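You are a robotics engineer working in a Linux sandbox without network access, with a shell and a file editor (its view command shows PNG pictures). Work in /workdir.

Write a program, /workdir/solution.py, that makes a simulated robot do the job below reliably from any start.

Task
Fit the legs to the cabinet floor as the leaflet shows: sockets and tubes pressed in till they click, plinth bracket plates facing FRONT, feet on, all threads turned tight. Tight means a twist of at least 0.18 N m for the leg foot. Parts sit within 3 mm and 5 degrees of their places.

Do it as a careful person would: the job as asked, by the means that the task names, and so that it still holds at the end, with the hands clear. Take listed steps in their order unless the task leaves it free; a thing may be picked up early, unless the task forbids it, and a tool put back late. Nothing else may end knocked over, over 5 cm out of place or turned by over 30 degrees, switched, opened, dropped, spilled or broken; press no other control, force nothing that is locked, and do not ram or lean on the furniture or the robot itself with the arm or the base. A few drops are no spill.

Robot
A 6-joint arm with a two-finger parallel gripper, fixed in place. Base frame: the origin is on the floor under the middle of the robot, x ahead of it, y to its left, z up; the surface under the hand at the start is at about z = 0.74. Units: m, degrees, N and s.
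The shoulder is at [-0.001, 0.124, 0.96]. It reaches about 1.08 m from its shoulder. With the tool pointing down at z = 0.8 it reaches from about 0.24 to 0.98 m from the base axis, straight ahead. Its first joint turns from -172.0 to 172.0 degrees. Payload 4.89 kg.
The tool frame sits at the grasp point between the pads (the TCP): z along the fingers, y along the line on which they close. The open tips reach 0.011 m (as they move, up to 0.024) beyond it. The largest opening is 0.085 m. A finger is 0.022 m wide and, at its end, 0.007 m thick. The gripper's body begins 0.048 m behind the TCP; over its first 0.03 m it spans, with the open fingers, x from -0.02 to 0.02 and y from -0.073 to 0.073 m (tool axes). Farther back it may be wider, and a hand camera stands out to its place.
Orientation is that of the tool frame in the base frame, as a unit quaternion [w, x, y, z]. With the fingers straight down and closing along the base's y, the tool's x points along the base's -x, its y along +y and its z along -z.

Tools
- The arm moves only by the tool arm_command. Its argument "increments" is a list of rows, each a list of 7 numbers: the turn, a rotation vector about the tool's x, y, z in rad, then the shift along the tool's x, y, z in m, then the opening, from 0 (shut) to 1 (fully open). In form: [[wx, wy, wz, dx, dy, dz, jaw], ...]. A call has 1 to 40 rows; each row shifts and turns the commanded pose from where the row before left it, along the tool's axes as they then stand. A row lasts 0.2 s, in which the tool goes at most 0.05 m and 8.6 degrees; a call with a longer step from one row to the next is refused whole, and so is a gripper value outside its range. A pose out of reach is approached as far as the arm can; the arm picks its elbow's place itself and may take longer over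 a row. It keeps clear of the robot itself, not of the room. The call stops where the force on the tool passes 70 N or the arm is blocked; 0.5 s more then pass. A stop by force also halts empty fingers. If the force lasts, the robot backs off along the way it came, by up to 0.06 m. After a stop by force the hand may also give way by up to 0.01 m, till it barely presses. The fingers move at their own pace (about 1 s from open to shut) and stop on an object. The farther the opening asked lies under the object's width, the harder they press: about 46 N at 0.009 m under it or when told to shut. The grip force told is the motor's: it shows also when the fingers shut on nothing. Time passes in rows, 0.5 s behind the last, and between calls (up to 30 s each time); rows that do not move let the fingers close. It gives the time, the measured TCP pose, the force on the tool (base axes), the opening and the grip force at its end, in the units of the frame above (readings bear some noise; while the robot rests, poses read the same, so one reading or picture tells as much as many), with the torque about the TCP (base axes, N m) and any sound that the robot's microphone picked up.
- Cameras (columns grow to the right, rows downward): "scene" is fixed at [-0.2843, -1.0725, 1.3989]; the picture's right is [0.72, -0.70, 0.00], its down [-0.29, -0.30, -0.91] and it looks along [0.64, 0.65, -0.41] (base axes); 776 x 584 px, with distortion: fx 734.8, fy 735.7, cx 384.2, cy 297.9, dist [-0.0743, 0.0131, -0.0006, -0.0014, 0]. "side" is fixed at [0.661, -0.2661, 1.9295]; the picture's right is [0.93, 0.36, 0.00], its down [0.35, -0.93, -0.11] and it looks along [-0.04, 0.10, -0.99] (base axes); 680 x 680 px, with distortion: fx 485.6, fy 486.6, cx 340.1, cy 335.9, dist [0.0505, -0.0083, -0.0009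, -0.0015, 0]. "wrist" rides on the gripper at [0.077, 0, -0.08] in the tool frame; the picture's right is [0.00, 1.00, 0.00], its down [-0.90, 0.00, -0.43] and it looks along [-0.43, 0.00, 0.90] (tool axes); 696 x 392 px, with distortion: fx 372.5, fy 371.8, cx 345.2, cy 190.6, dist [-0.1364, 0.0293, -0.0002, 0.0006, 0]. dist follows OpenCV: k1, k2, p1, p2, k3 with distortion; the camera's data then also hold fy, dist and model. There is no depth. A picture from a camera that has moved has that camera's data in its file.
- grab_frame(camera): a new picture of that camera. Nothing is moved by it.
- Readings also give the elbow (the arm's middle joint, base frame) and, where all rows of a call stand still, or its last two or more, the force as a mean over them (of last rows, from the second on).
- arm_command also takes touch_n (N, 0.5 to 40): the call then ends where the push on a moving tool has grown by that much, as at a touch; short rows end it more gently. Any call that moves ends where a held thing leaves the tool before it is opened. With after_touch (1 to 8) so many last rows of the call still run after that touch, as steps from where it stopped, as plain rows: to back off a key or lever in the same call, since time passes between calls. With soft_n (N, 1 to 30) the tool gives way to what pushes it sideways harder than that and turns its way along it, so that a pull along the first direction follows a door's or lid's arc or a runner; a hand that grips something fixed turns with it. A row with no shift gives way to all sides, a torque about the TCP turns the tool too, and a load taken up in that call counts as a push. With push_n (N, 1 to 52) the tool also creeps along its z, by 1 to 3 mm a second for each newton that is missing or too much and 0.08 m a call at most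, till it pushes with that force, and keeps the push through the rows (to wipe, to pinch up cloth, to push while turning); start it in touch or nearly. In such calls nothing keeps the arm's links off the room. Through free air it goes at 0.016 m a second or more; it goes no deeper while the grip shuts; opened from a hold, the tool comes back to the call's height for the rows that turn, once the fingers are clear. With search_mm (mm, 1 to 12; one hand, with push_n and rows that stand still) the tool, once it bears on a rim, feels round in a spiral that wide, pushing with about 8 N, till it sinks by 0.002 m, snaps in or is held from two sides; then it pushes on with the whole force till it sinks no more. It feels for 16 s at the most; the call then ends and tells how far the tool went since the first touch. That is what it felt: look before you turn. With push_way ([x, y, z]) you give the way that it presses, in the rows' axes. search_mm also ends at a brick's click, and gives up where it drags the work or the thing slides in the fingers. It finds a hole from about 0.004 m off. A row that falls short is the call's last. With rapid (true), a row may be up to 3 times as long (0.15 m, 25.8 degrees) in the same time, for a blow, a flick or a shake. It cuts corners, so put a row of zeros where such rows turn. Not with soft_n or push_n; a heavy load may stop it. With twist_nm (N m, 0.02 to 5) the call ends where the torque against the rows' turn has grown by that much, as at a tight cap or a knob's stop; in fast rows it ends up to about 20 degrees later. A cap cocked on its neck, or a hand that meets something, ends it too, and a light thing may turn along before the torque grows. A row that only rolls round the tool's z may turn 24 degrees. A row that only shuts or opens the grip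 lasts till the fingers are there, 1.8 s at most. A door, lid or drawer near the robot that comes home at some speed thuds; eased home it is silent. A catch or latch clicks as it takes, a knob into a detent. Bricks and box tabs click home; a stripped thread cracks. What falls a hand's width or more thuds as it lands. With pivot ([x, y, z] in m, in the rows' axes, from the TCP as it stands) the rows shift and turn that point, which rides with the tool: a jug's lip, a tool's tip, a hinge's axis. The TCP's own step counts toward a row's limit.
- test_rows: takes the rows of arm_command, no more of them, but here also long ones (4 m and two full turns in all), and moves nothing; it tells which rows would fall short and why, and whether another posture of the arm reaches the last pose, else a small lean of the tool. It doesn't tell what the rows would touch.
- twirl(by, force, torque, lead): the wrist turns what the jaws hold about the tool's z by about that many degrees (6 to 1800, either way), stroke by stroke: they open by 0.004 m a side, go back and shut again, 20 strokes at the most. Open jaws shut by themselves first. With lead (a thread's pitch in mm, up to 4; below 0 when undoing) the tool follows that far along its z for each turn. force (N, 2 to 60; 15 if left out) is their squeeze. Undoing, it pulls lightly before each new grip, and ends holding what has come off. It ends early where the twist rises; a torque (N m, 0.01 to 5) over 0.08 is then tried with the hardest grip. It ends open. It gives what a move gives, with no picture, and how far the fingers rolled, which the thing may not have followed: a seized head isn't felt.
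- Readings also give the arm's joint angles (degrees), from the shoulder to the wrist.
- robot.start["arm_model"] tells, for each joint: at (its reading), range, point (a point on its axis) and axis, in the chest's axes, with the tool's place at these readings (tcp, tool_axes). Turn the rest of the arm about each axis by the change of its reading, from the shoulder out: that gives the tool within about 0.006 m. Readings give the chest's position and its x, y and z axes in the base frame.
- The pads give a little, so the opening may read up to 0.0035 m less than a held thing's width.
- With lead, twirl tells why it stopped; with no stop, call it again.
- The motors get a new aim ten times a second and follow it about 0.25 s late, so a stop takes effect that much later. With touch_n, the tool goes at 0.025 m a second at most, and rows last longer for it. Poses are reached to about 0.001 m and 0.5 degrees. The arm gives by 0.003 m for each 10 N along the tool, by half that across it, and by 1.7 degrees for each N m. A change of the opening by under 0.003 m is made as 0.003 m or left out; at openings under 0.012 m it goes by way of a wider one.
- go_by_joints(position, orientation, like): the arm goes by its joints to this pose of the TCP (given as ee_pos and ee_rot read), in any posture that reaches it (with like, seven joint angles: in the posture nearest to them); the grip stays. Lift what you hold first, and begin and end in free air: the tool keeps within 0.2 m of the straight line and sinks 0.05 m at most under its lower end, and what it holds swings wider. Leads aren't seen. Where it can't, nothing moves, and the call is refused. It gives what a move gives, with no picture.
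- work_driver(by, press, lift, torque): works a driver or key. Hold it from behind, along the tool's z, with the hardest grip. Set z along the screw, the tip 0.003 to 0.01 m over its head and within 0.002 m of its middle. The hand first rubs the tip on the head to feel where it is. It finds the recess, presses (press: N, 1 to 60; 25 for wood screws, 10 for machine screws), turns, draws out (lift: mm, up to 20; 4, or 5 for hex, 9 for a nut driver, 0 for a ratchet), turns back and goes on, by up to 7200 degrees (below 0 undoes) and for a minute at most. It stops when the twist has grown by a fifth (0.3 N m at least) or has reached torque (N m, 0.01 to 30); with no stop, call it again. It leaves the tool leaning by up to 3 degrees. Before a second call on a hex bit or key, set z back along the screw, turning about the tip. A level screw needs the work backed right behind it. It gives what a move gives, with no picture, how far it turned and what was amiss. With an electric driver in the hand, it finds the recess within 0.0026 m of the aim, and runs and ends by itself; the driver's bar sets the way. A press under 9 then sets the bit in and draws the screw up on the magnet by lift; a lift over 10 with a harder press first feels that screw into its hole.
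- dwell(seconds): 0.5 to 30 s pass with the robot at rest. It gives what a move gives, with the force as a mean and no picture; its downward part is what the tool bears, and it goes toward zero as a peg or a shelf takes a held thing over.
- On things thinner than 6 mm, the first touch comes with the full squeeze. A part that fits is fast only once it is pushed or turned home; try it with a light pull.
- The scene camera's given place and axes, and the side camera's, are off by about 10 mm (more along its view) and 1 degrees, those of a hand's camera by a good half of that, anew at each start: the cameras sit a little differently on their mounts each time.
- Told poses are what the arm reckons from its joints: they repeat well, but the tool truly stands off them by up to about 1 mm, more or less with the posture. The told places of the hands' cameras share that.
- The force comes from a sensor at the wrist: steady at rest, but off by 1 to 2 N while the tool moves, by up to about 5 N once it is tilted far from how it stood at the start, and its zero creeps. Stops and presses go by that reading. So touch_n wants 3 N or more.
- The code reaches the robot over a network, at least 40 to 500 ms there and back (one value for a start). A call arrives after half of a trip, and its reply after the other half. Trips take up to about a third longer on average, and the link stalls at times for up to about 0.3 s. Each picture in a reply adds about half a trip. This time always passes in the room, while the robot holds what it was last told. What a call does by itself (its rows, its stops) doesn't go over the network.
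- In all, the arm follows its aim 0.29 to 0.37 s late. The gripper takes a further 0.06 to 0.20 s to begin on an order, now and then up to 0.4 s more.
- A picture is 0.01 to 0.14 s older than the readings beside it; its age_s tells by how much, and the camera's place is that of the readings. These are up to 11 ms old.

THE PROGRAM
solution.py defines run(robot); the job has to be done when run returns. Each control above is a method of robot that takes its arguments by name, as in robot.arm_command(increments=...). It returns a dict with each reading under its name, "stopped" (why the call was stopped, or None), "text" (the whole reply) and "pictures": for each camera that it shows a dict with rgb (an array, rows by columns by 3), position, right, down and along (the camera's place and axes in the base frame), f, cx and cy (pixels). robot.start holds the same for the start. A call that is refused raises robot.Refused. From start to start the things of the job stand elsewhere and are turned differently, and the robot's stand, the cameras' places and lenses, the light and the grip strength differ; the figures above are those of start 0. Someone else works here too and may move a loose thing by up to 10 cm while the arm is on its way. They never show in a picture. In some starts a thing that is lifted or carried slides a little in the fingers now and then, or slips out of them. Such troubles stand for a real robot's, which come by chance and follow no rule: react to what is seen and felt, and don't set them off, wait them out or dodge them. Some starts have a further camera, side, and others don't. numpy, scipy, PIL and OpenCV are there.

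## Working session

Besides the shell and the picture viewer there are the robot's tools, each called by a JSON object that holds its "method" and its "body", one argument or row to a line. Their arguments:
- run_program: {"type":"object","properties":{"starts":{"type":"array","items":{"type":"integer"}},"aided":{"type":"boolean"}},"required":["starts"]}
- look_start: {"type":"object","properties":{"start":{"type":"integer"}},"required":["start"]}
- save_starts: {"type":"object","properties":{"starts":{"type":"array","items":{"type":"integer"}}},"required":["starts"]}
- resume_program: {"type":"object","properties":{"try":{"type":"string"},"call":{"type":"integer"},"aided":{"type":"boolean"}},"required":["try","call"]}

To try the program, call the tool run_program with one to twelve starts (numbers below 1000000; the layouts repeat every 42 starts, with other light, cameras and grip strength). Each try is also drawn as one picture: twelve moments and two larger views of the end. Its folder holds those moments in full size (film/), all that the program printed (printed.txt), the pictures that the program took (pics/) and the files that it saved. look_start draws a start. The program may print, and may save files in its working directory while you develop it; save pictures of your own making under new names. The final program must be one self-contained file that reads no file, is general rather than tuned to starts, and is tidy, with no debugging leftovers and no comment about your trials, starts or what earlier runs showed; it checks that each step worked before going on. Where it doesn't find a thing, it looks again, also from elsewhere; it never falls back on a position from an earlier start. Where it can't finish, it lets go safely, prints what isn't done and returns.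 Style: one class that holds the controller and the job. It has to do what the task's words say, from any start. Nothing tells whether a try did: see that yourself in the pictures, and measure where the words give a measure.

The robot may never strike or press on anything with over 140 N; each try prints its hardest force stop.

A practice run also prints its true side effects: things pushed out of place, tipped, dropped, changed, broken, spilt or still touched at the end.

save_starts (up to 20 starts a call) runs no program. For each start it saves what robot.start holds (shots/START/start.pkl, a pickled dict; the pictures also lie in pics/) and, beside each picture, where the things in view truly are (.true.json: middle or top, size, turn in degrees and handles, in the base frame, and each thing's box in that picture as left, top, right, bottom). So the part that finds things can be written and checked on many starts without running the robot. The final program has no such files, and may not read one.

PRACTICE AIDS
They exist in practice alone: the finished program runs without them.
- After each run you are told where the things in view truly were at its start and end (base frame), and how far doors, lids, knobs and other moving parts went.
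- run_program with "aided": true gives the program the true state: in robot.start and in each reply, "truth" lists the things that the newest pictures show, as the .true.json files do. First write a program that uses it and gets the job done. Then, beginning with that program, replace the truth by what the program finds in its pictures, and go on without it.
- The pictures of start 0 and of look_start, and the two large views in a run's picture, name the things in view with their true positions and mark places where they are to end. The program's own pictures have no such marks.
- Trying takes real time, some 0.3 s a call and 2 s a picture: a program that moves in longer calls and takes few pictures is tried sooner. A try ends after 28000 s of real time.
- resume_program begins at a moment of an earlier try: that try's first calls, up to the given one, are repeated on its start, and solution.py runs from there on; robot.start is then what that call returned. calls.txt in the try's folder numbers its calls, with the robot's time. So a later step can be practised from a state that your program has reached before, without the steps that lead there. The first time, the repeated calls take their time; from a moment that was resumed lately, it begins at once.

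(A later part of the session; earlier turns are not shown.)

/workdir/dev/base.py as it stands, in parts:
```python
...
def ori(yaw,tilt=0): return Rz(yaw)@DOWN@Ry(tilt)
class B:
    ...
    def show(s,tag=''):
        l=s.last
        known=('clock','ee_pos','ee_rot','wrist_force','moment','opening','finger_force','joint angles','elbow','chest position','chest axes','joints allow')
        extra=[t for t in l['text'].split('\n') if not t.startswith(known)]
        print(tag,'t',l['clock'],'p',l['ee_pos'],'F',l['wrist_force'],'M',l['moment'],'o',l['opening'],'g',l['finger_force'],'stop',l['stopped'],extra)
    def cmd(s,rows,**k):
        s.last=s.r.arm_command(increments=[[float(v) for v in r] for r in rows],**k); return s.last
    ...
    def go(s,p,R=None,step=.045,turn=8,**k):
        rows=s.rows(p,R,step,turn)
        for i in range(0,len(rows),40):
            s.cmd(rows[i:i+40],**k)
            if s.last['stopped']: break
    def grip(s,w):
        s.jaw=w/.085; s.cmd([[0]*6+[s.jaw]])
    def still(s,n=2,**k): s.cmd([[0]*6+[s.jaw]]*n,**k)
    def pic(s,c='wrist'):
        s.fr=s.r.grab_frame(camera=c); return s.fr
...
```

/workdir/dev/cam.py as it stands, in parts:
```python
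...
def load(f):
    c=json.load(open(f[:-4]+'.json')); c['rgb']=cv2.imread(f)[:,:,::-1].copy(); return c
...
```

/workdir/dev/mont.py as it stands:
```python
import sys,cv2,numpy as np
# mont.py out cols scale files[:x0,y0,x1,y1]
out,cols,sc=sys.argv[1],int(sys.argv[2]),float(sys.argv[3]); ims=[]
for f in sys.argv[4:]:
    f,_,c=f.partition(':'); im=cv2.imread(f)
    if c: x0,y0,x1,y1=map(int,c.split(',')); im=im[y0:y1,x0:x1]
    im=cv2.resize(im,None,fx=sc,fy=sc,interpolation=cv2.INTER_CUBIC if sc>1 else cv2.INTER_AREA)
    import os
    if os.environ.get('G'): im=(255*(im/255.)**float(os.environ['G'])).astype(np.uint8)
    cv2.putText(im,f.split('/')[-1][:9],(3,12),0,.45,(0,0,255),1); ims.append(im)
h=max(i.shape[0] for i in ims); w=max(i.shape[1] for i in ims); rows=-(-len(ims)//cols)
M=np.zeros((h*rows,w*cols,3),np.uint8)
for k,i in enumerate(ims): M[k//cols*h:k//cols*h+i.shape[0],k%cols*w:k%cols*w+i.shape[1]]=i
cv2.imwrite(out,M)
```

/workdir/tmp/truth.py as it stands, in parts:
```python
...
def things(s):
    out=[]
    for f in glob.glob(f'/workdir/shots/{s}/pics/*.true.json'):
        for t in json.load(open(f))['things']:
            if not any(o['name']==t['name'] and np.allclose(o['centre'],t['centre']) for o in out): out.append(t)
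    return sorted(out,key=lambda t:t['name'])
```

```bash
cd /workdir && head -24 runs/005_start1/printed.txt | sed 's/: the force on the tool changed.*//' | cut -c1-330; cd runs/005_start1/pics; ls *wrist.png *scene.png | tr '\n' ' '; grep -n twirl ../calls.txt; cd /workdir; G=0.7 python3 dev/mont.py tmp/a.png 4 0.6 $(ls runs/005_start1/pics/*wrist.png | tail -16)
```

```text
hover t 128.3 p [0.587, 0.0337, 0.8039] F [-0.2, 0.4, 0.9] M [-0.06, -0.02, 0.0] o 0.044 g 47.3 stop None []
search t 134.4 p [0.5854, 0.0344, 0.785] F [-0.7, -0.6, 4.3] M [0.38, 0.05, -0.05] o 0.044 g 47.1 stop stopped in row 2: it sank and bears again, or is held from two sides; the commanded pose is now the measured one ['mean force: [-1.97, 0.25, 13.13]', 'the tool went since the first touch: [-0.0005, 0.0005, -0.0136]', 'heard: sn
['stopped', 'text', 'clock', 'ee_pos', 'ee_rot', 'wrist_force', 'mean force', 'moment', 'opening', 'finger_force', 'joint angles', 'elbow', "joints allow a turn about the tool's z of", 'the tool went since the first touch', 'chest position', 'chest axes', 'heard', 'stopped in row 2', 'truth', 'pictures']
still t 136.0 p [0.5854, 0.0344, 0.785] F [-0.2, -0.5, 1.3] M [0.08, -0.01, 0.0] o 0.044 g 47.3 stop None ['mean force: [0.02, -0.62, 1.54]']
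open t 137.8 p [0.5855, 0.0342, 0.784] F [-0.2, -0.5, 1.9] M [0.09, -0.02, 0.01] o 0.0607 g 0.1 stop None ['mean force: [-0.01, -0.52, 1.9]']
up t 139.7 p [0.5857, 0.0344, 0.9343] F [-0.4, -0.3, 0.2] M [0.05, -0.05, -0.01] o 0.0607 g 0.1 stop None []
[([0.585, 0.035, 0.766], 0, -89.0), ([0.65, 0.265, 0.773], 0, -90.0), ([0.585, -0.235, 0.766], 0, -89.0), ([0.65, 0.175, 0.773], 0, -90.0)]
tube t 148.8 p [0.7146, 0.2101, 0.8257] F [0.5, -0.2, 1.7] M [0.0, 0.08, 0.0] o 0.0333 g 49.3 stop None ['mean force: [0.37, -0.08, 1.77]']
hover t 162.1 p [0.5848, -0.2355, 0.8759] F [-0.1, -0.2, 1.7] M [0.03, 0.0, 0.0] o 0.0333 g 48.9 stop None []
touch t 165.8 p [0.5847, -0.2352, 0.8499] F [0.1, -0.1, 2.3] M [0.09, 0.0, 0.0] o 0.0333 g 48.6 stop stopped in row 11
search t 183.6 p [0.5869, -0.2363, 0.8496] F [-1.2, -2.4, 7.3] M [-0.09, 0.02, 0.0] o 0.0325 g 49.3 stop None ['mean force: [-0.42, 0.28, 8.39]', 'the tool went since the first touch: [0.0021, -0.001, -0.0004]']
push t 186.7 p [0.5872, -0.2368, 0.8493] F [-4.4, -0.1, 26.3] M [0.1, 0.21, 0.01] o 0.0325 g 48.7 stop None ['mean force: [-3.94, -0.54, 23.94]']
[([0.588, -0.237, 0.812], 1, -104.0), ([0.687, 0.335, 0.757], 90, 1.0), ([0.839, 0.184, 0.757], 90, -178.0), ([0.825, 0.254, 0.787], 0, -110.0)]
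 t 193.5 p [0.5846, -0.2341, 0.8885] F [0.1, -0.1, 0.9] M [0.01, 0.03, -0.01] o 0.0205 g 0.1 stop None ['mean force: [0.19, -0.06, 1.02]']
touch t 195.9 p [0.5847, -0.2341, 0.8833] F [0.3, 0.2, 2.2] M [-0.03, 0.08, 0.0] o 0.0205 g 0.0 stop stopped in row 4
push t 199.7 p [0.5849, -0.2343, 0.8813] F [-6.6, 6.7, 51.3] M [0.77, 0.2, 0.07] o 0.0192 g 5.0 stop None ['mean force: [-5.06, 5.54, 43.09]', 'heard: snap']
push t 202.9 p [0.5849, -0.234, 0.8813] F [-6.0, 5.3, 51.0] M [0.7, 0.2, 0.02] o 0.0187 g 4.2 stop None ['mean force: [-6.15, 5.67, 51.85]']
up t 204.4 p [0.584, -0.234, 0.9271] F [0.2, -0.2, 0.3] M [0.03, 0.03, -0.01] o 0.0208 g 0.1 stop stopped in row 2: the held thing left the tool; the commanded pose is now the measured one ['stopped in row 2: the held thing left the tool; the commanded pose is now the measured one']
[([0.587, -0.237, 0.811], 0, -105.0), ([0.687, 0.335, 0.757], 90, 1.0), ([0.839, 0.184, 0.757], 90, -178.0), ([0.825, 0.254, 0.787], 0, -110.0)]
bracket t 218.5 p [0.7497, -0.3613, 0.7651] F [-0.1, 0.4, 2.0] M [-0.05, -0.02, 0.01] o 0.044 g 47.7 stop None ['mean force: [0.06, 0.14, 1.85]']
touch t 231.8 p [0.5848, -0.2361, 0.883] F [-0.1, -0.5, 2.5] M [0.07, 0.03, -0.01] o 0.044 g 48.0 stop stopped in row 4
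search t 242.1 p [0.5876, -0.238, 0.8135] F [0.4, -0.7, 3.1] M [0.06, 0.09, 0.01] o 0.044 g 48.2 stop stopped in row 2: it sank and bears again, or is held from two sides; the commanded pose is now the measured one ['mean force: [0.41, -0.21, 5.4]', 'the tool went since the first touch: [0.0027, -0.0017, -0.0695]', 'stopped in r
touch t 243.7 p [0.5881, -0.2382, 0.8134] F [1.0, -0.7, 1.7] M [0.0, 0.11, 0.02] o 0.044 g 48.3 stop stopped in row 3
[([0.593, -0.238, 0.797], 1, 90.0), ([0.746, -0.466, 0.749], 0, -155.0)]
111_wrist.png 115_scene.png 118_wrist.png 129_wrist.png 137_wrist.png 140_wrist.png 144_wrist.png 147_scene.png 150_wrist.png 156_wrist.png 160_wrist.png 165_wrist.png 168_wrist.png 171_scene.png 174_wrist.png 190_wrist.png 148:148 368.8 s twirl
150:150 442.8 s twirl
```

View /workdir/tmp/a.png

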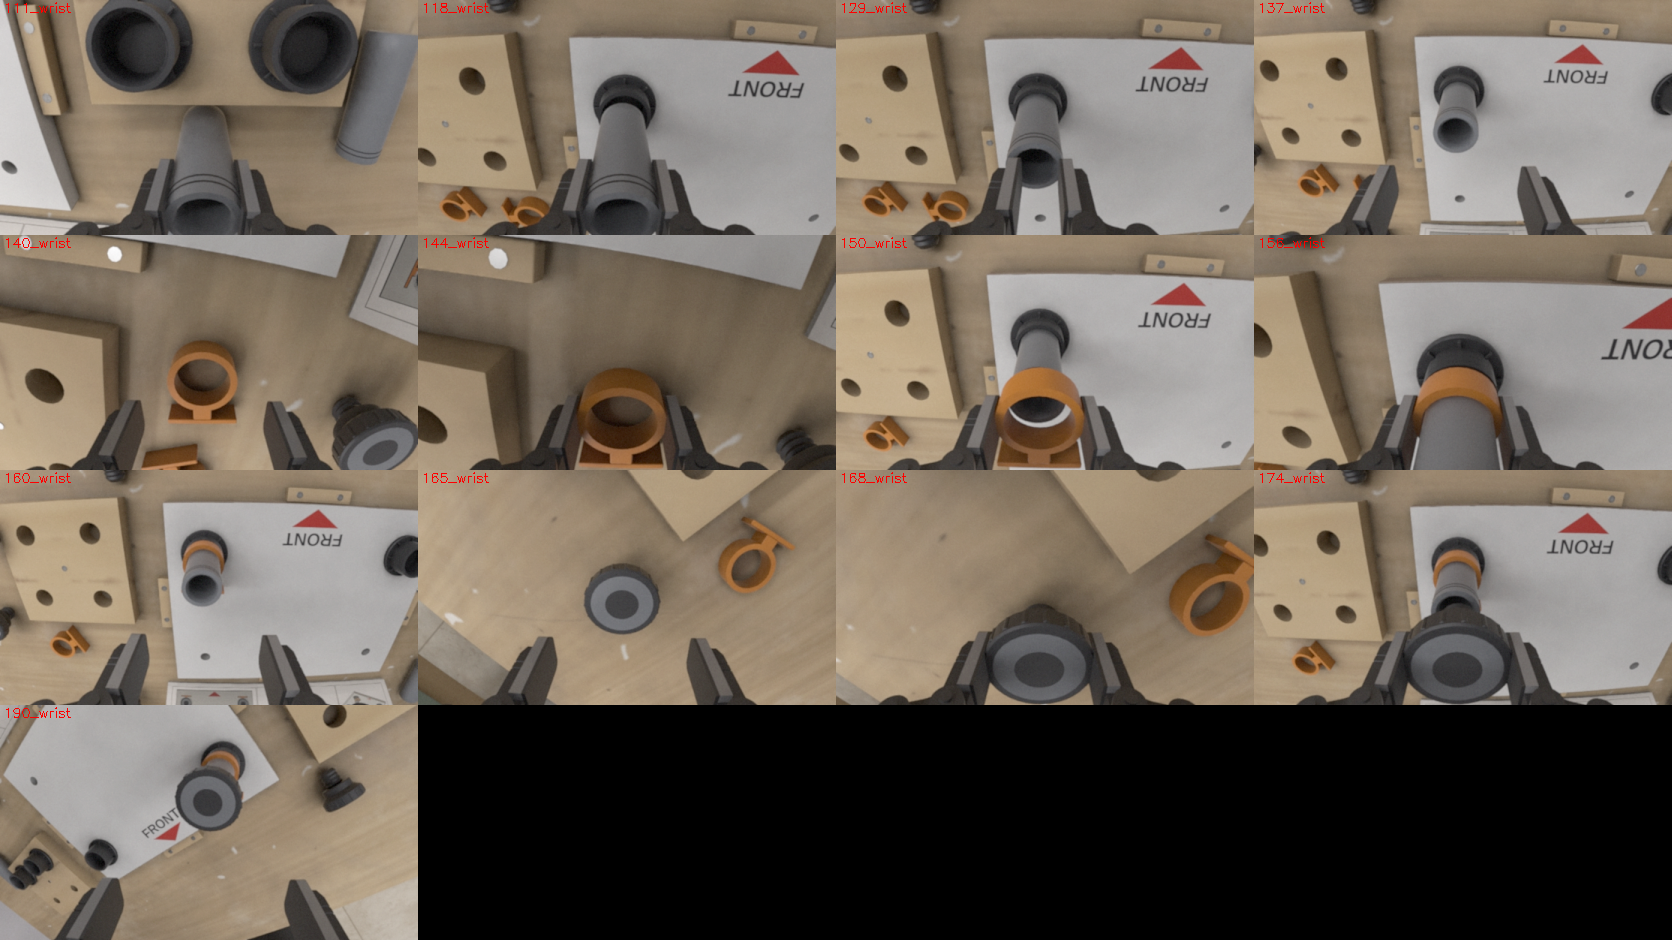

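```bash
cd /workdir
cat > dev/e4.py <<'E'
def tr(b):
    return [(t['name'][4:8],t['centre'][2],t['yaw']) for t in b.last['truth'] if np.hypot(t['centre'][0]-.585,t['centre'][1]+.235)<.02]
def run(robot):
    b=B(robot); b.pic('side')
    p=b.p
    for k in range(5):
        z=b.p[2]
        b.go([p[0],p[1],z],ori(-30),turn=20); b.go([p[0],p[1],z],ori(100),turn=20); b.grip(0); b.show('grip')
        for i in range(6):
            b.cmd([[0,0,np.radians(15),0,0,.00019,0]]*3)
            l=b.last; print(k,i,l['ee_pos'],l['wrist_force'],l['moment'][2],l.get('heard'),tr(b))
        b.grip(.065)
E
cat dev/base.py dev/e4.py > solution.py
```

```text
(no output)
```

{"method": "resume_program", "body": {
  "try": "005_start1",
  "call": 146,
  "aided": true
}}

```text
start 1: the program ran to its end; ended at 395 s after 51 calls; force stops 0; side effects: none; picture: runs/006_start1/film.png
truly, at the start (base frame, m): plinth bracket middle [0.75, -0.365, 0.749], turned 10.0 degrees; plinth bracket middle [0.746, -0.466, 0.749], turned -155.0 degrees; leg socket middle [0.56, 0.265, 0.773], turned -90.0 degrees; leg tube middle [0.715, 0.21, 0.787], turned -101.0 degrees; leg foot middle [0.692, -0.565, 0.764], turned 173.0 degrees; leg socket middle [0.65, 0.265, 0.773], turned -90.0 degrees; leg tube middle [0.687, 0.335, 0.757], turned 1.0 degrees; leg foot middle [0.867, -0.373, 0.764], turned 17.0 degrees; leg socket middle [0.56, 0.175, 0.773], turned -90.0 degrees; leg tube middle [0.839, 0.184, 0.757], turned -178.0 degrees; leg foot middle [0.478, -0.341, 0.759], turned 93.0 degrees; leg socket middle [0.65, 0.175, 0.773], turned -90.0 degrees; leg tube middle [0.825, 0.254, 0.787], turned -110.0 degrees; leg foot middle [0.556, -0.525, 0.764], turned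 69.0 degrees
truly, at the end (base frame, m): plinth bracket middle [0.588, -0.23, 0.794], turned 163.0 degrees; plinth bracket middle [0.746, -0.466, 0.749], turned -155.0 degrees; leg socket middle [0.583, 0.034, 0.765], turned -89.0 degrees; leg tube middle [0.586, -0.236, 0.811], turned -28.0 degrees; leg foot middle [0.586, -0.236, 0.86], turned -56.0 degrees; leg socket middle [0.65, 0.265, 0.773], turned -90.0 degrees; leg tube middle [0.687, 0.335, 0.757], turned 1.0 degrees; leg foot middle [0.867, -0.373, 0.764], turned 17.0 degrees; leg socket middle [0.586, -0.236, 0.765], turned -13.0 degrees; leg tube middle [0.839, 0.184, 0.757], turned -178.0 degrees; leg foot middle [0.478, -0.341, 0.759], turned 93.0 degrees; leg socket middle [0.65, 0.175, 0.773], turned -90.0 degrees; leg tube middle [0.825, 0.254, 0.787], turned -110.0 degrees; leg foot middle [0.556, -0.525, 0.764], turned 69.0 degrees; cabinet floor middle [0.665, -0.1, 0.749], turned -89.0 degrees; leaflet middle [0.933, -0.094, 0.873], turned -91.0 degrees
.0)]
2 1 [0.5855, -0.2369, 0.8931] [-3.1, -1.3, 1.3] 0.03 None [('th b', 0.794, 88.0), ('foot', 0.867, -56.0), ('sock', 0.766, -88.0)]
2 2 [0.5853, -0.2368, 0.8924] [-3.3, -0.6, 4.5] 0.03 None [('th b', 0.794, 88.0), ('foot', 0.866, -102.0), ('sock', 0.766, -88.0)]
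2 3 [0.5854, -0.2368, 0.8918] [-1.7, 0.4, 1.7] 0.02 None [('th b', 0.794, 87.0), ('foot', 0.865, -146.0), ('sock', 0.766, -88.0)]
2 4 [0.5854, -0.2367, 0.891] [-2.1, 0.8, 2.6] 0.03 None [('th b', 0.794, 87.0), ('foot', 0.865, 169.0), ('sock', 0.766, -88.0)]
2 5 [0.5859, -0.2365, 0.8905] [-1.3, 2.0, 3.1] 0.02 None [('th b', 0.794, 87.0), ('foot', 0.864, 124.0), ('sock', 0.766, -89.0)]
grip t 362.8 p [0.5856, -0.2361, 0.8905] F [-0.2, 0.0, 1.1] M [-0.02, 0.02, -0.01] o 0.0535 g 47.0 stop None ['mean force: [-0.05, 0.06, 1.15]']
3 0 [0.5855, -0.2362, 0.8899] [0.2, -0.8, 1.0] 0.03 None [('th b', 0.794, 87.0), ('foot', 0.864, 79.0), ('sock', 0.766, -89.0)]
3 1 [0.5859, -0.2363, 0.8893] [-1.6, -1.7, 3.9] 0.04 None [('th b', 0.794, 87.0), ('foot', 0.863, 34.0), ('sock', 0.766, -89.0)]
3 2 [0.5857, -0.2366, 0.8888] [-1.2, -2.2, 3.3] 0.03 None [('th b', 0.794, 87.0), ('foot', 0.862, -11.0), ('sock', 0.766, -89.0)]
3 3 [0.5856, -0.2365, 0.8882] [-1.6, -2.9, 1.5] 0.04 None [('th b', 0.794, 87.0), ('foot', 0.862, -56.0), ('sock', 0.766, -89.0)]
3 4 [0.5853, -0.2361, 0.8875] [-1.7, 0.6, 2.3] 0.03 None [('th b', 0.794, 87.0), ('foot', 0.861, -101.0), ('sock', 0.766, -89.0)]
3 5 [0.5855, -0.2363, 0.8872] [-1.9, 0.2, 1.4] 0.12 None [('th b', 0.794, 68.0), ('foot', 0.861, -146.0), ('sock', 0.766, -108.0)]
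grip t 382.4 p [0.5857, -0.2368, 0.8879] F [0.2, -0.9, 0.7] M [0.08, 0.08, -0.01] o 0.0527 g 46.9 stop None ['mean force: [0.18, -0.8, 1.02]']
4 0 [0.5855, -0.2367, 0.8878] [-1.4, -1.4, 3.7] 0.16 None [('th b', 0.794, 24.0), ('foot', 0.861, 169.0), ('sock', 0.766, -152.0)]
4 1 [0.585, -0.2365, 0.8879] [-1.8, -1.6, 5.9] 0.15 None [('th b', 0.794, -20.0), ('foot', 0.861, 124.0), ('sock', 0.766, 165.0)]
4 2 [0.5849, -0.2364, 0.8878] [-2.4, -1.4, 5.6] 0.13 None [('th b', 0.794, -64.0), ('foot', 0.861, 79.0), ('sock', 0.765, 120.0)]
4 3 [0.5846, -0.2365, 0.8878] [-1.1, -0.1, 9.1] 0.15 None [('th b', 0.794, -108.0), ('foot', 0.86, 34.0), ('sock', 0.765, 76.0)]
4 4 [0.5852, -0.2362, 0.8878] [-2.9, -0.2, 9.5] 0.15 None [('th b', 0.794, -153.0), ('foot', 0.86, -11.0), ('sock', 0.765, 31.0)]
4 5 [0.5852, -0.2361, 0.8877] [-1.3, -0.1, 11.4] 0.18 None [('th b', 0.794, 163.0), ('foot', 0.86, -56.0), ('sock', 0.765, -13.0)]
```

```bash
cd /workdir && head -16 runs/006_start1/printed.txt | cut -c1-140; sed -n '175,190p' runs/006_start1/calls.txt | tr '\n' ';'; P=runs/005_start1/pics; G=0.55 python3 dev/mont.py tmp/a.png 4 2.2 runs/004_start1/pics/035_scene.png:330,230,500,430 $P/115_scene.png:330,180,500,380 $P/147_scene.png:330,130,500,330 $P/171_scene.png:330,0,500,200
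```

```text
grip t 303.3 p [0.5856, -0.2363, 0.9015] F [0.1, -0.2, 0.9] M [0.02, 0.02, -0.01] o 0.0527 g 46.6 stop None ['mean force: [0.09, -0.22, 0.8]
0 0 [0.5858, -0.2367, 0.9009] [0.2, -0.5, 2.9] 0.03 None [('th b', 0.794, 89.0), ('foot', 0.875, 169.0), ('sock', 0.766, -87.0)]
0 1 [0.5861, -0.2372, 0.9002] [-0.9, -2.6, 2.7] 0.03 None [('th b', 0.794, 89.0), ('foot', 0.874, 124.0), ('sock', 0.766, -87.0)]
0 2 [0.5857, -0.2371, 0.8996] [-1.4, -3.0, 1.8] 0.03 None [('th b', 0.794, 89.0), ('foot', 0.874, 79.0), ('sock', 0.766, -87.0)]
0 3 [0.5848, -0.2371, 0.8991] [-3.2, -0.9, 2.2] 0.04 None [('th b', 0.794, 89.0), ('foot', 0.873, 34.0), ('sock', 0.766, -87.0)]
0 4 [0.5854, -0.2362, 0.8983] [-2.0, -0.3, 2.2] 0.01 None [('th b', 0.794, 88.0), ('foot', 0.872, -11.0), ('sock', 0.766, -87.0)]
0 5 [0.5855, -0.2361, 0.8976] [-0.2, -0.3, 1.5] 0.03 None [('th b', 0.794, 88.0), ('foot', 0.872, -56.0), ('sock', 0.766, -88.0)]
grip t 323.0 p [0.586, -0.2364, 0.898] F [-0.1, -0.7, 1.5] M [0.09, 0.02, -0.02] o 0.0535 g 46.8 stop None ['mean force: [0.22, -0.54, 1.4]'
1 0 [0.5859, -0.2366, 0.8974] [0.4, -0.7, 3.0] 0.03 None [('th b', 0.794, 88.0), ('foot', 0.871, -101.0), ('sock', 0.766, -88.0)]
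1 1 [0.5858, -0.2368, 0.8969] [-1.5, -1.8, 4.1] 0.03 None [('th b', 0.794, 88.0), ('foot', 0.87, -146.0), ('sock', 0.766, -88.0)]
1 2 [0.5857, -0.2364, 0.8962] [-1.0, -2.6, 4.2] 0.03 None [('th b', 0.794, 88.0), ('foot', 0.87, 169.0), ('sock', 0.766, -88.0)]
1 3 [0.5854, -0.2361, 0.8955] [-1.9, -1.5, 2.4] 0.03 None [('th b', 0.794, 88.0), ('foot', 0.869, 124.0), ('sock', 0.766, -88.0)]
1 4 [0.5855, -0.2364, 0.895] [-2.6, 0.2, 4.6] 0.05 None [('th b', 0.794, 88.0), ('foot', 0.869, 79.0), ('sock', 0.766, -88.0)]
1 5 [0.5857, -0.2358, 0.8941] [-1.8, 0.3, 4.7] 0.03 None [('th b', 0.794, 88.0), ('foot', 0.868, 34.0), ('sock', 0.766, -88.0)]
grip t 342.9 p [0.5857, -0.2365, 0.8943] F [0.0, -0.9, 1.2] M [0.12, 0.04, 0.0] o 0.0527 g 47.2 stop None ['mean force: [0.2, -0.8, 1.33]']
2 0 [0.5854, -0.2366, 0.8937] [-0.5, -0.4, 3.2] 0.04 None [('th b', 0.794, 88.0), ('foot', 0.867, -11.0), ('sock', 0.766, -88.0)]
175 351.6 s arm_command;176 353.3 s arm_command;177 355.1 s arm_command;178 357.7 s arm_command;179 360.2 s arm_command;180 362.8 s arm_command;181 364.6 s arm_command;182 366.4 s arm_command;183 368.1 s arm_command;184 369.8 s arm_command;185 371.5 s arm_command;186 373.2 s arm_command;187 374.8 s arm_command;188 377.3 s arm_command;189 379.8 s arm_command;190 382.4 s arm_command;
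```

View /workdir/tmp/a.png

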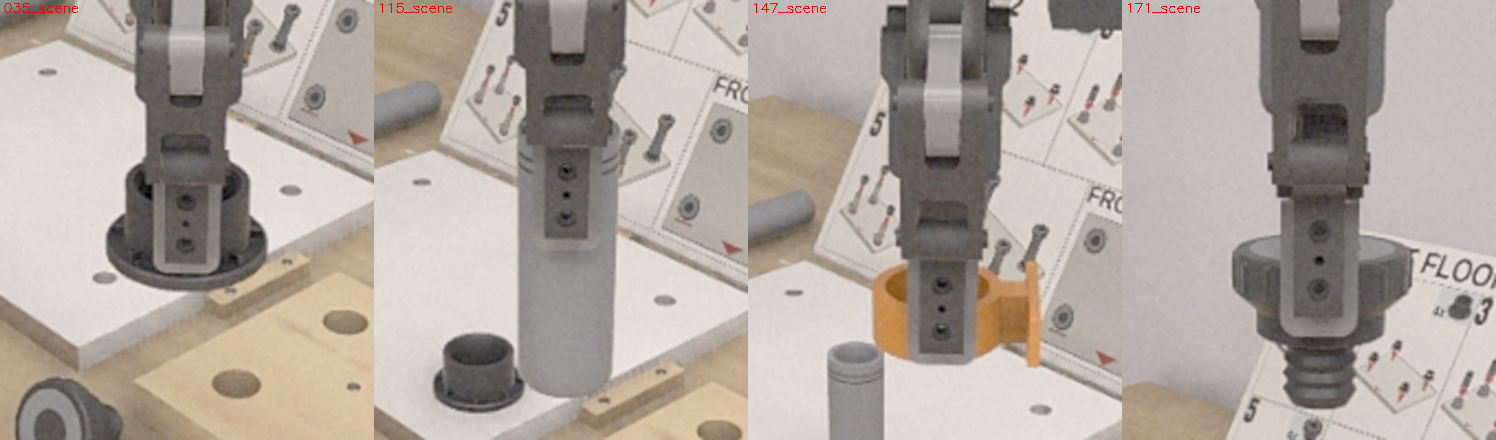

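```bash
cd /workdir && cat > dev/e5.py <<'E'
def tr(b):
    d={t['name'][4:8]:t['yaw'] for t in b.last['truth'] if np.hypot(t['centre'][0]-.585,t['centre'][1]+.235)<.02}
    return d['sock'],(d['foot']-d['sock']+180)%360-180,d['th b']
def run(robot):
    b=B(robot); b.pic('side'); p=b.p
    b.grip(.065); b.go(p+[0,0,-.003],ori(-30),turn=20); b.go(p+[0,0,-.003],ori(30),turn=20); b.still(); b.show(); b.grip(0)
    b.still(8,push_n=24); b.show()
    def log(k):
        l=b.last; print(k,l['ee_pos'][2],l['joint angles'][6],l['wrist_force'][2],l['moment'][2],l.get('heard'),tr(b))
    for i in range(22):
        b.cmd([[0,0,np.radians(1.5),0,0,0,0]]*2,push_n=24); log(i)
    b.grip(.065); b.go(p+[0,0,.03],ori(30)); b.grip(.036); b.cmd([[0,0,0,0,0,.003,b.jaw]]*12,touch_n=4); b.still(8,push_n=50); b.show()
    for i in range(10):
        b.cmd([[0,0,np.radians(1.5),0,0,0,b.jaw]]*2,push_n=50); log(i)
E
cat dev/base.py dev/e5.py > solution.py
```

```text
(no output)
```

{"method": "resume_program", "body": {
  "try": "006_start1",
  "call": 185,
  "aided": true
}}

```text
start 1: the program ran to its end; ended at 446 s after 44 calls; force stops 0; side effects: lg foot0 is still touched; picture: runs/007_start1/film.png
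truly, at the start (base frame, m): plinth bracket middle [0.75, -0.365, 0.749], turned 10.0 degrees; plinth bracket middle [0.746, -0.466, 0.749], turned -155.0 degrees; leg socket middle [0.56, 0.265, 0.773], turned -90.0 degrees; leg tube middle [0.715, 0.21, 0.787], turned -101.0 degrees; leg foot middle [0.692, -0.565, 0.764], turned 173.0 degrees; leg socket middle [0.65, 0.265, 0.773], turned -90.0 degrees; leg tube middle [0.687, 0.335, 0.757], turned 1.0 degrees; leg foot middle [0.867, -0.373, 0.764], turned 17.0 degrees; leg socket middle [0.56, 0.175, 0.773], turned -90.0 degrees; leg tube middle [0.839, 0.184, 0.757], turned -178.0 degrees; leg foot middle [0.478, -0.341, 0.759], turned 93.0 degrees; leg socket middle [0.65, 0.175, 0.773], turned -90.0 degrees; leg tube middle [0.825, 0.254, 0.787], turned -110.0 degrees; leg foot middle [0.556, -0.525, 0.764], turned 69.0 degrees
truly, at the end (base frame, m): plinth bracket middle [0.59, -0.242, 0.794], turned 38.0 degrees; plinth bracket middle [0.746, -0.466, 0.749], turned -155.0 degrees; leg socket middle [0.584, 0.034, 0.765], turned -89.0 degrees; leg tube middle [0.586, -0.236, 0.81], turned -153.0 degrees; leg foot middle [0.587, -0.236, 0.86], turned 164.0 degrees; leg socket middle [0.65, 0.265, 0.773], turned -90.0 degrees; leg tube middle [0.687, 0.335, 0.757], turned 1.0 degrees; leg foot middle [0.867, -0.373, 0.764], turned 17.0 degrees; leg socket middle [0.586, -0.236, 0.765], turned -138.0 degrees; leg tube middle [0.839, 0.184, 0.757], turned -178.0 degrees; leg foot middle [0.478, -0.341, 0.759], turned 93.0 degrees; leg socket middle [0.65, 0.175, 0.773], turned -90.0 degrees; leg tube middle [0.825, 0.254, 0.787], turned -110.0 degrees; leg foot middle [0.556, -0.525, 0.764], turned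 69.0 degrees; cabinet floor middle [0.665, -0.1, 0.749], turned -89.0 degrees; leaflet middle [0.933, -0.094, 0.873], turned -91.0 degrees
 t 379.2 p [0.5862, -0.2364, 0.8847] F [0.5, 0.1, 1.5] M [0.0, 0.07, 0.0] o 0.0655 g 0.0 stop None ['mean force: [0.48, 0.0, 1.53]']
 t 384.8 p [0.5862, -0.2366, 0.8849] F [-1.9, 1.7, 21.9] M [0.14, 0.2, 0.01] o 0.0535 g 47.5 stop None ['mean force: [-2.25, 1.87, 20.75]']
0 0.8848 -65.0 24.6 0.04 None (-89.0, -15.0, 87.0)
1 0.8847 -62.0 24.2 0.04 None (-89.0, -18.0, 87.0)
2 0.8847 -59.1 24.0 0.04 None (-89.0, -21.0, 87.0)
3 0.8846 -56.0 24.4 0.04 None (-89.0, -24.0, 87.0)
4 0.8846 -53.2 23.3 0.04 None (-89.0, -27.0, 87.0)
5 0.8844 -50.0 23.6 0.04 None (-89.0, -30.0, 87.0)
6 0.8844 -47.2 23.1 0.07 None (-89.0, -33.0, 86.0)
7 0.8843 -44.2 23.1 0.11 None (-90.0, -35.0, 86.0)
8 0.8843 -41.3 23.0 0.13 None (-90.0, -38.0, 86.0)
9 0.8842 -38.4 23.6 0.17 None (-90.0, -41.0, 86.0)
10 0.8842 -35.3 23.7 0.18 None (-91.0, -43.0, 85.0)
11 0.8842 -32.3 23.5 0.2 None (-91.0, -46.0, 85.0)
12 0.8841 -29.1 22.8 0.25 None (-92.0, -48.0, 84.0)
13 0.8841 -26.3 23.0 0.24 None (-93.0, -49.0, 83.0)
14 0.8841 -23.4 23.6 0.27 None (-94.0, -51.0, 82.0)
15 0.8841 -20.4 23.4 0.27 None (-96.0, -52.0, 80.0)
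16 0.884 -17.3 23.3 0.25 None (-98.0, -53.0, 78.0)
17 0.884 -14.2 23.2 0.28 None (-99.0, -55.0, 77.0)
18 0.884 -11.3 23.2 0.27 None (-101.0, -56.0, 75.0)
19 0.884 -8.2 23.2 0.26 None (-103.0, -58.0, 73.0)
20 0.884 -5.3 23.0 0.28 None (-105.0, -59.0, 70.0)
21 0.8841 -2.4 23.2 0.26 None (-108.0, -58.0, 67.0)
 t 430.3 p [0.5865, -0.2361, 0.9068] F [-3.7, 3.0, 50.3] M [0.22, 0.43, -0.02] o 0.036 g 12.8 stop None ['mean force: [-2.35, 1.95, 38.28]']
0 0.9068 -64.8 50.1 0.39 None (-111.0, -58.0, 65.0)
1 0.9068 -62.0 50.1 0.38 None (-113.0, -59.0, 62.0)
2 0.9068 -58.8 49.4 0.38 None (-117.0, -58.0, 59.0)
3 0.9068 -55.8 50.2 0.36 None (-119.0, -59.0, 56.0)
4 0.9068 -53.0 50.6 0.5 None (-122.0, -59.0, 53.0)
5 0.9068 -50.0 50.1 0.35 None (-125.0, -58.0, 50.0)
6 0.9068 -46.8 49.8 0.36 None (-129.0, -58.0, 47.0)
7 0.9068 -43.9 49.7 0.38 None (-131.0, -59.0, 44.0)
8 0.9068 -40.8 49.2 0.34 None (-135.0, -58.0, 41.0)
9 0.9066 -37.6 49.9 0.38 None (-138.0, -58.0, 38.0)
```

```bash
cd /workdir && head -12 runs/007_start1/printed.txt | cut -c1-140
```

```text
 t 379.2 p [0.5862, -0.2364, 0.8847] F [0.5, 0.1, 1.5] M [0.0, 0.07, 0.0] o 0.0655 g 0.0 stop None ['mean force: [0.48, 0.0, 1.53]']
 t 384.8 p [0.5862, -0.2366, 0.8849] F [-1.9, 1.7, 21.9] M [0.14, 0.2, 0.01] o 0.0535 g 47.5 stop None ['mean force: [-2.25, 1.87, 20.75]']
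0 0.8848 -65.0 24.6 0.04 None (-89.0, -15.0, 87.0)
1 0.8847 -62.0 24.2 0.04 None (-89.0, -18.0, 87.0)
2 0.8847 -59.1 24.0 0.04 None (-89.0, -21.0, 87.0)
3 0.8846 -56.0 24.4 0.04 None (-89.0, -24.0, 87.0)
4 0.8846 -53.2 23.3 0.04 None (-89.0, -27.0, 87.0)
5 0.8844 -50.0 23.6 0.04 None (-89.0, -30.0, 87.0)
6 0.8844 -47.2 23.1 0.07 None (-89.0, -33.0, 86.0)
7 0.8843 -44.2 23.1 0.11 None (-90.0, -35.0, 86.0)
8 0.8843 -41.3 23.0 0.13 None (-90.0, -38.0, 86.0)
9 0.8842 -38.4 23.6 0.17 None (-90.0, -41.0, 86.0)
```

```bash
cd /workdir
mkdir -p dev/src && cat > dev/src/00_head.py <<'E'
"""Fits sockets, tubes, plinth brackets and feet to a cabinet floor.

Poses are 4 x 4 matrices in the base frame. The bench frame lies on the table under the middle
of the cabinet floor, with x pointing away from FRONT. A part's z is its axis, upward as fitted.
"""
from itertools import product
from types import SimpleNamespace as Record

import cv2
import numpy as np
from scipy.ndimage import gaussian_filter1d
from scipy.optimize import least_squares
from scipy.spatial.transform import Rotation

TABLE = 0.74
FLOOR = np.array([0.280, 0.364, 0.018])
HOLES = [(0.09, 0.135), (0.09, -0.135), (-0.08, 0.135), (-0.08, -0.135)]
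FRONT_LEGS = (2, 3)
TRAYS = [(-0.06, 0.32), (-0.06, -0.32)]

SHOULDER = np.array([0.06, 0.0, 0.96])
UPPER_ARM, FOREARM, SIDE_STEP, WRIST, HAND = 0.425, 0.392, 0.134, 0.100, 0.242
JOINT_LOW = np.radians([-160, -80, 14, -55, 18, -168])
JOINT_HIGH = np.radians([160, 105, 155, 260, 162, 168])
DOWN = np.diag([-1.0, 1.0, -1.0, 1.0])
FULL_OPEN = 0.085


def shift(x=0.0, y=0.0, z=0.0):
    pose = np.eye(4)
    pose[:3, 3] = x, y, z
    return pose


def turn(axis, degrees):
    i, j = {"x": (1, 2), "y": (2, 0), "z": (0, 1)}[axis]
    c, s = np.cos(np.radians(degrees)), np.sin(np.radians(degrees))
    pose = np.eye(4)
    pose[i, i], pose[i, j], pose[j, i], pose[j, j] = c, -s, s, c
    return pose


def motion(vector):
    """The pose given by a shift and a rotation vector."""
    pose = shift(*vector[:3])
    pose[:3, :3] = cv2.Rodrigues(np.array(vector[3:6], float))[0]
    return pose


def nudged(pose, vector):
    """The pose shifted, and turned about its own origin, along the base's axes."""
    moved = pose.copy()
    moved[:3, :3] = motion(vector)[:3, :3] @ pose[:3, :3]
    moved[:3, 3] += vector[:3]
    return moved


def apply(pose, points):
    return np.asarray(points) @ pose[:3, :3].T + pose[:3, 3]


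def heading(pose, axis=0):
    return np.degrees(np.arctan2(pose[1, axis], pose[0, axis]))


def lean(pose):
    return np.degrees(np.arccos(np.clip(pose[2, 2], -1, 1)))


def wrapped(degrees):
    return (degrees + 180) % 360 - 180


def ramp(value, zero, one):
    return np.clip((value - zero) / (one - zero), 0, 1)


inverse = np.linalg.inv
CAMERA = shift(0.077, 0, -0.08) @ turn("y", -25.46) @ turn("z", 90)
E
cat > tmp/ff.py <<'E'
exec(open('dev/src/00_head.py').read())
import pickle,sys,time
sys.path.insert(0,'tmp'); from truth import things
def mkview(pic):
    pose=shift(*pic['position']); pose[:3,:3]=np.array([pic['right'],pic['down'],pic['along']]).T
    return Record(pose=pose,rgb=pic['rgb'],focal=np.array([pic['f'],pic.get('fy',pic['f'])]),centre=np.array([pic['cx'],pic['cy']]),dist=pic.get('dist',np.zeros(5)))
def project(view,points):
    q=(np.asarray(points,float)-view.pose[:3,3])@view.pose[:3,:3]
    depth=np.maximum(q[...,2],1e-3); x,y=q[...,0]/depth,q[...,1]/depth
    k1,k2,p1,p2,k3=view.dist; r=np.minimum(x*x+y*y,2.); g=1+r*(k1+r*(k2+r*k3))
    return np.stack([x*g+2*p1*x*y+p2*(r+2*x*x),y*g+p1*(r+2*y*y)+2*p2*x*y],-1)*view.focal+view.centre
def sample(im,uv,outside=0):
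    uv=np.clip(uv,-9,9999).astype(np.float32); return cv2.remap(im,uv[...,0],uv[...,1],cv2.INTER_LINEAR,borderValue=outside)
def bench(s):
    S=[t for t in things(s) if t['name']=='leg socket']; c=np.mean([t['centre'][:2] for t in S],0)
    return shift(*c,TABLE)@turn('z',S[0]['yaw']+90)@shift(.06,-.32)
def spot(view):
    r,g,b=np.log(view.rgb.astype(np.float32)+8).transpose(2,0,1)
    cell=.005; xs=np.arange(-.2,1.3,cell); ys=np.arange(-1.1,1.1,cell)
    X,Y=np.meshgrid(xs,ys,indexing='ij'); uv=project(view,np.stack([X,Y,0*X+TABLE+FLOOR[2]],-1))
    white=sample(ramp(r-b,.4,.2)*ramp(b-np.percentile(b,97),-.6,-.3),uv,.5)
    red=sample(ramp(r-g,.25,.6)*ramp(g-b,.4,.25),uv)
    k=np.arange(-54,55)*cell; U,V=np.meshgrid(k,k,indexing='ij'); best=(-9,None)
    for yaw in range(0,360,3):
        x,y,_=np.moveaxis(apply(turn('z',-yaw),np.stack([U,V,0*U],-1)),-1,0)
        out=np.maximum(abs(x)-FLOOR[0]/2,abs(y)-FLOOR[1]/2)
        rim,ring,arrow=(out<-.005)&(out>-.06),(out>.005)&(out<.04),np.hypot(x+.12,y)<.02
        sc=cv2.filter2D(white,-1,rim/rim.sum()-ring/ring.sum())+np.minimum(cv2.filter2D(red,-1,arrow/arrow.sum()),.25)
        i,j=np.unravel_index(sc.argmax(),sc.shape)
        if sc[i,j]>best[0]: best=(sc[i,j],shift(xs[i],ys[j],TABLE)@turn('z',yaw))
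    return best
if __name__=='__main__':
  for s in range(30):
    d=pickle.load(open(f'shots/{s}/start.pkl','rb')); o=[]
    for c in ('scene','side'):
        t=time.time(); sc,P=spot(mkview(d['pictures'][c])); E=inverse(bench(s))@P
        o.append('%.2f (%d %d) %d'%(sc,E[0,3]*1e3,E[1,3]*1e3,heading(E)))
    print(s,o,end='; ')
  print(time.time()-t)
E
python3 tmp/ff.py
```

```text
0 ['1.18 (-34 -35) 3', '1.22 (-4 9) 0']; 1 ['0.91 (10 44) 0', '1.11 (0 -5) 3']; 2 ['1.20 (5 4) 0', '1.21 (-14 -10) 0']; 3 ['0.84 (66 82) -2', '1.22 (-24 -2) 0']; 4 ['1.20 (-14 1) 0', '1.21 (-7 1) 0']; 5 ['1.00 (-49 8) -2', '0.48 (-403 -126) 105']; 6 ['1.04 (-18 39) 3', '1.18 (-4 -9) 0']; 7 ['1.13 (-7 9) 0', '0.49 (360 9) 105']; 8 ['1.12 (30 34) 0', '1.21 (-9 4) 0']; 9 ['1.01 (-32 18) 0', '1.14 (-10 11) -2']; 10 ['0.99 (-1 -7) -2', '1.22 (-15 13) 0']; 11 ['1.20 (-14 -20) 0', '1.17 (-3 -9) 0']; 12 ['1.06 (17 25) 0', '1.21 (0 -13) 0']; 13 ['1.21 (-29 0) 0', '1.22 (-9 9) 0']; 14 ['1.02 (-29 14) -3', '0.87 (-14 9) 180']; 15 ['0.99 (0 -55) 0', '1.21 (-9 -10) 0']; 16 ['1.17 (-15 -42) 0', '1.21 (-4 17) 0']; 17 ['1.19 (-26 -24) 0', '1.22 (5 14) 0']; 18 ['1.06 (10 44) 0', '0.63 (630 -440) 180']; 19 ['1.08 (-32 -53) 3', '1.21 (2 -3) 0']; 20 ['1.15 (13 7) -2', '0.87 (0 7) 0']; 21 ['1.11 (-29 34) 0', '1.22 (2 -4) 0']; 22 ['1.06 (38 -31) 0', '0.78 (2 -2) 0']; 23 ['1.10 (6 30) 0', '1.21 (6 -5) 0']; 24 ['0.99 (15 -10) 0', '1.13 (0 -5) 3']; 25 ['1.07 (-21 14) -2', '1.19 (13 -6) 0']; 26 ['1.20 (24 -2) 0', '1.21 (-11 -2) 0']; 27 ['1.19 (13 -1) 0', '1.10 (17 9) 0']; 28 ['1.16 (-25 -17) 0', '1.21 (13 13) 0']; 29 ['1.19 (24 6) 0', '1.22 (-7 3) 0']; 1.0291402339935303
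```

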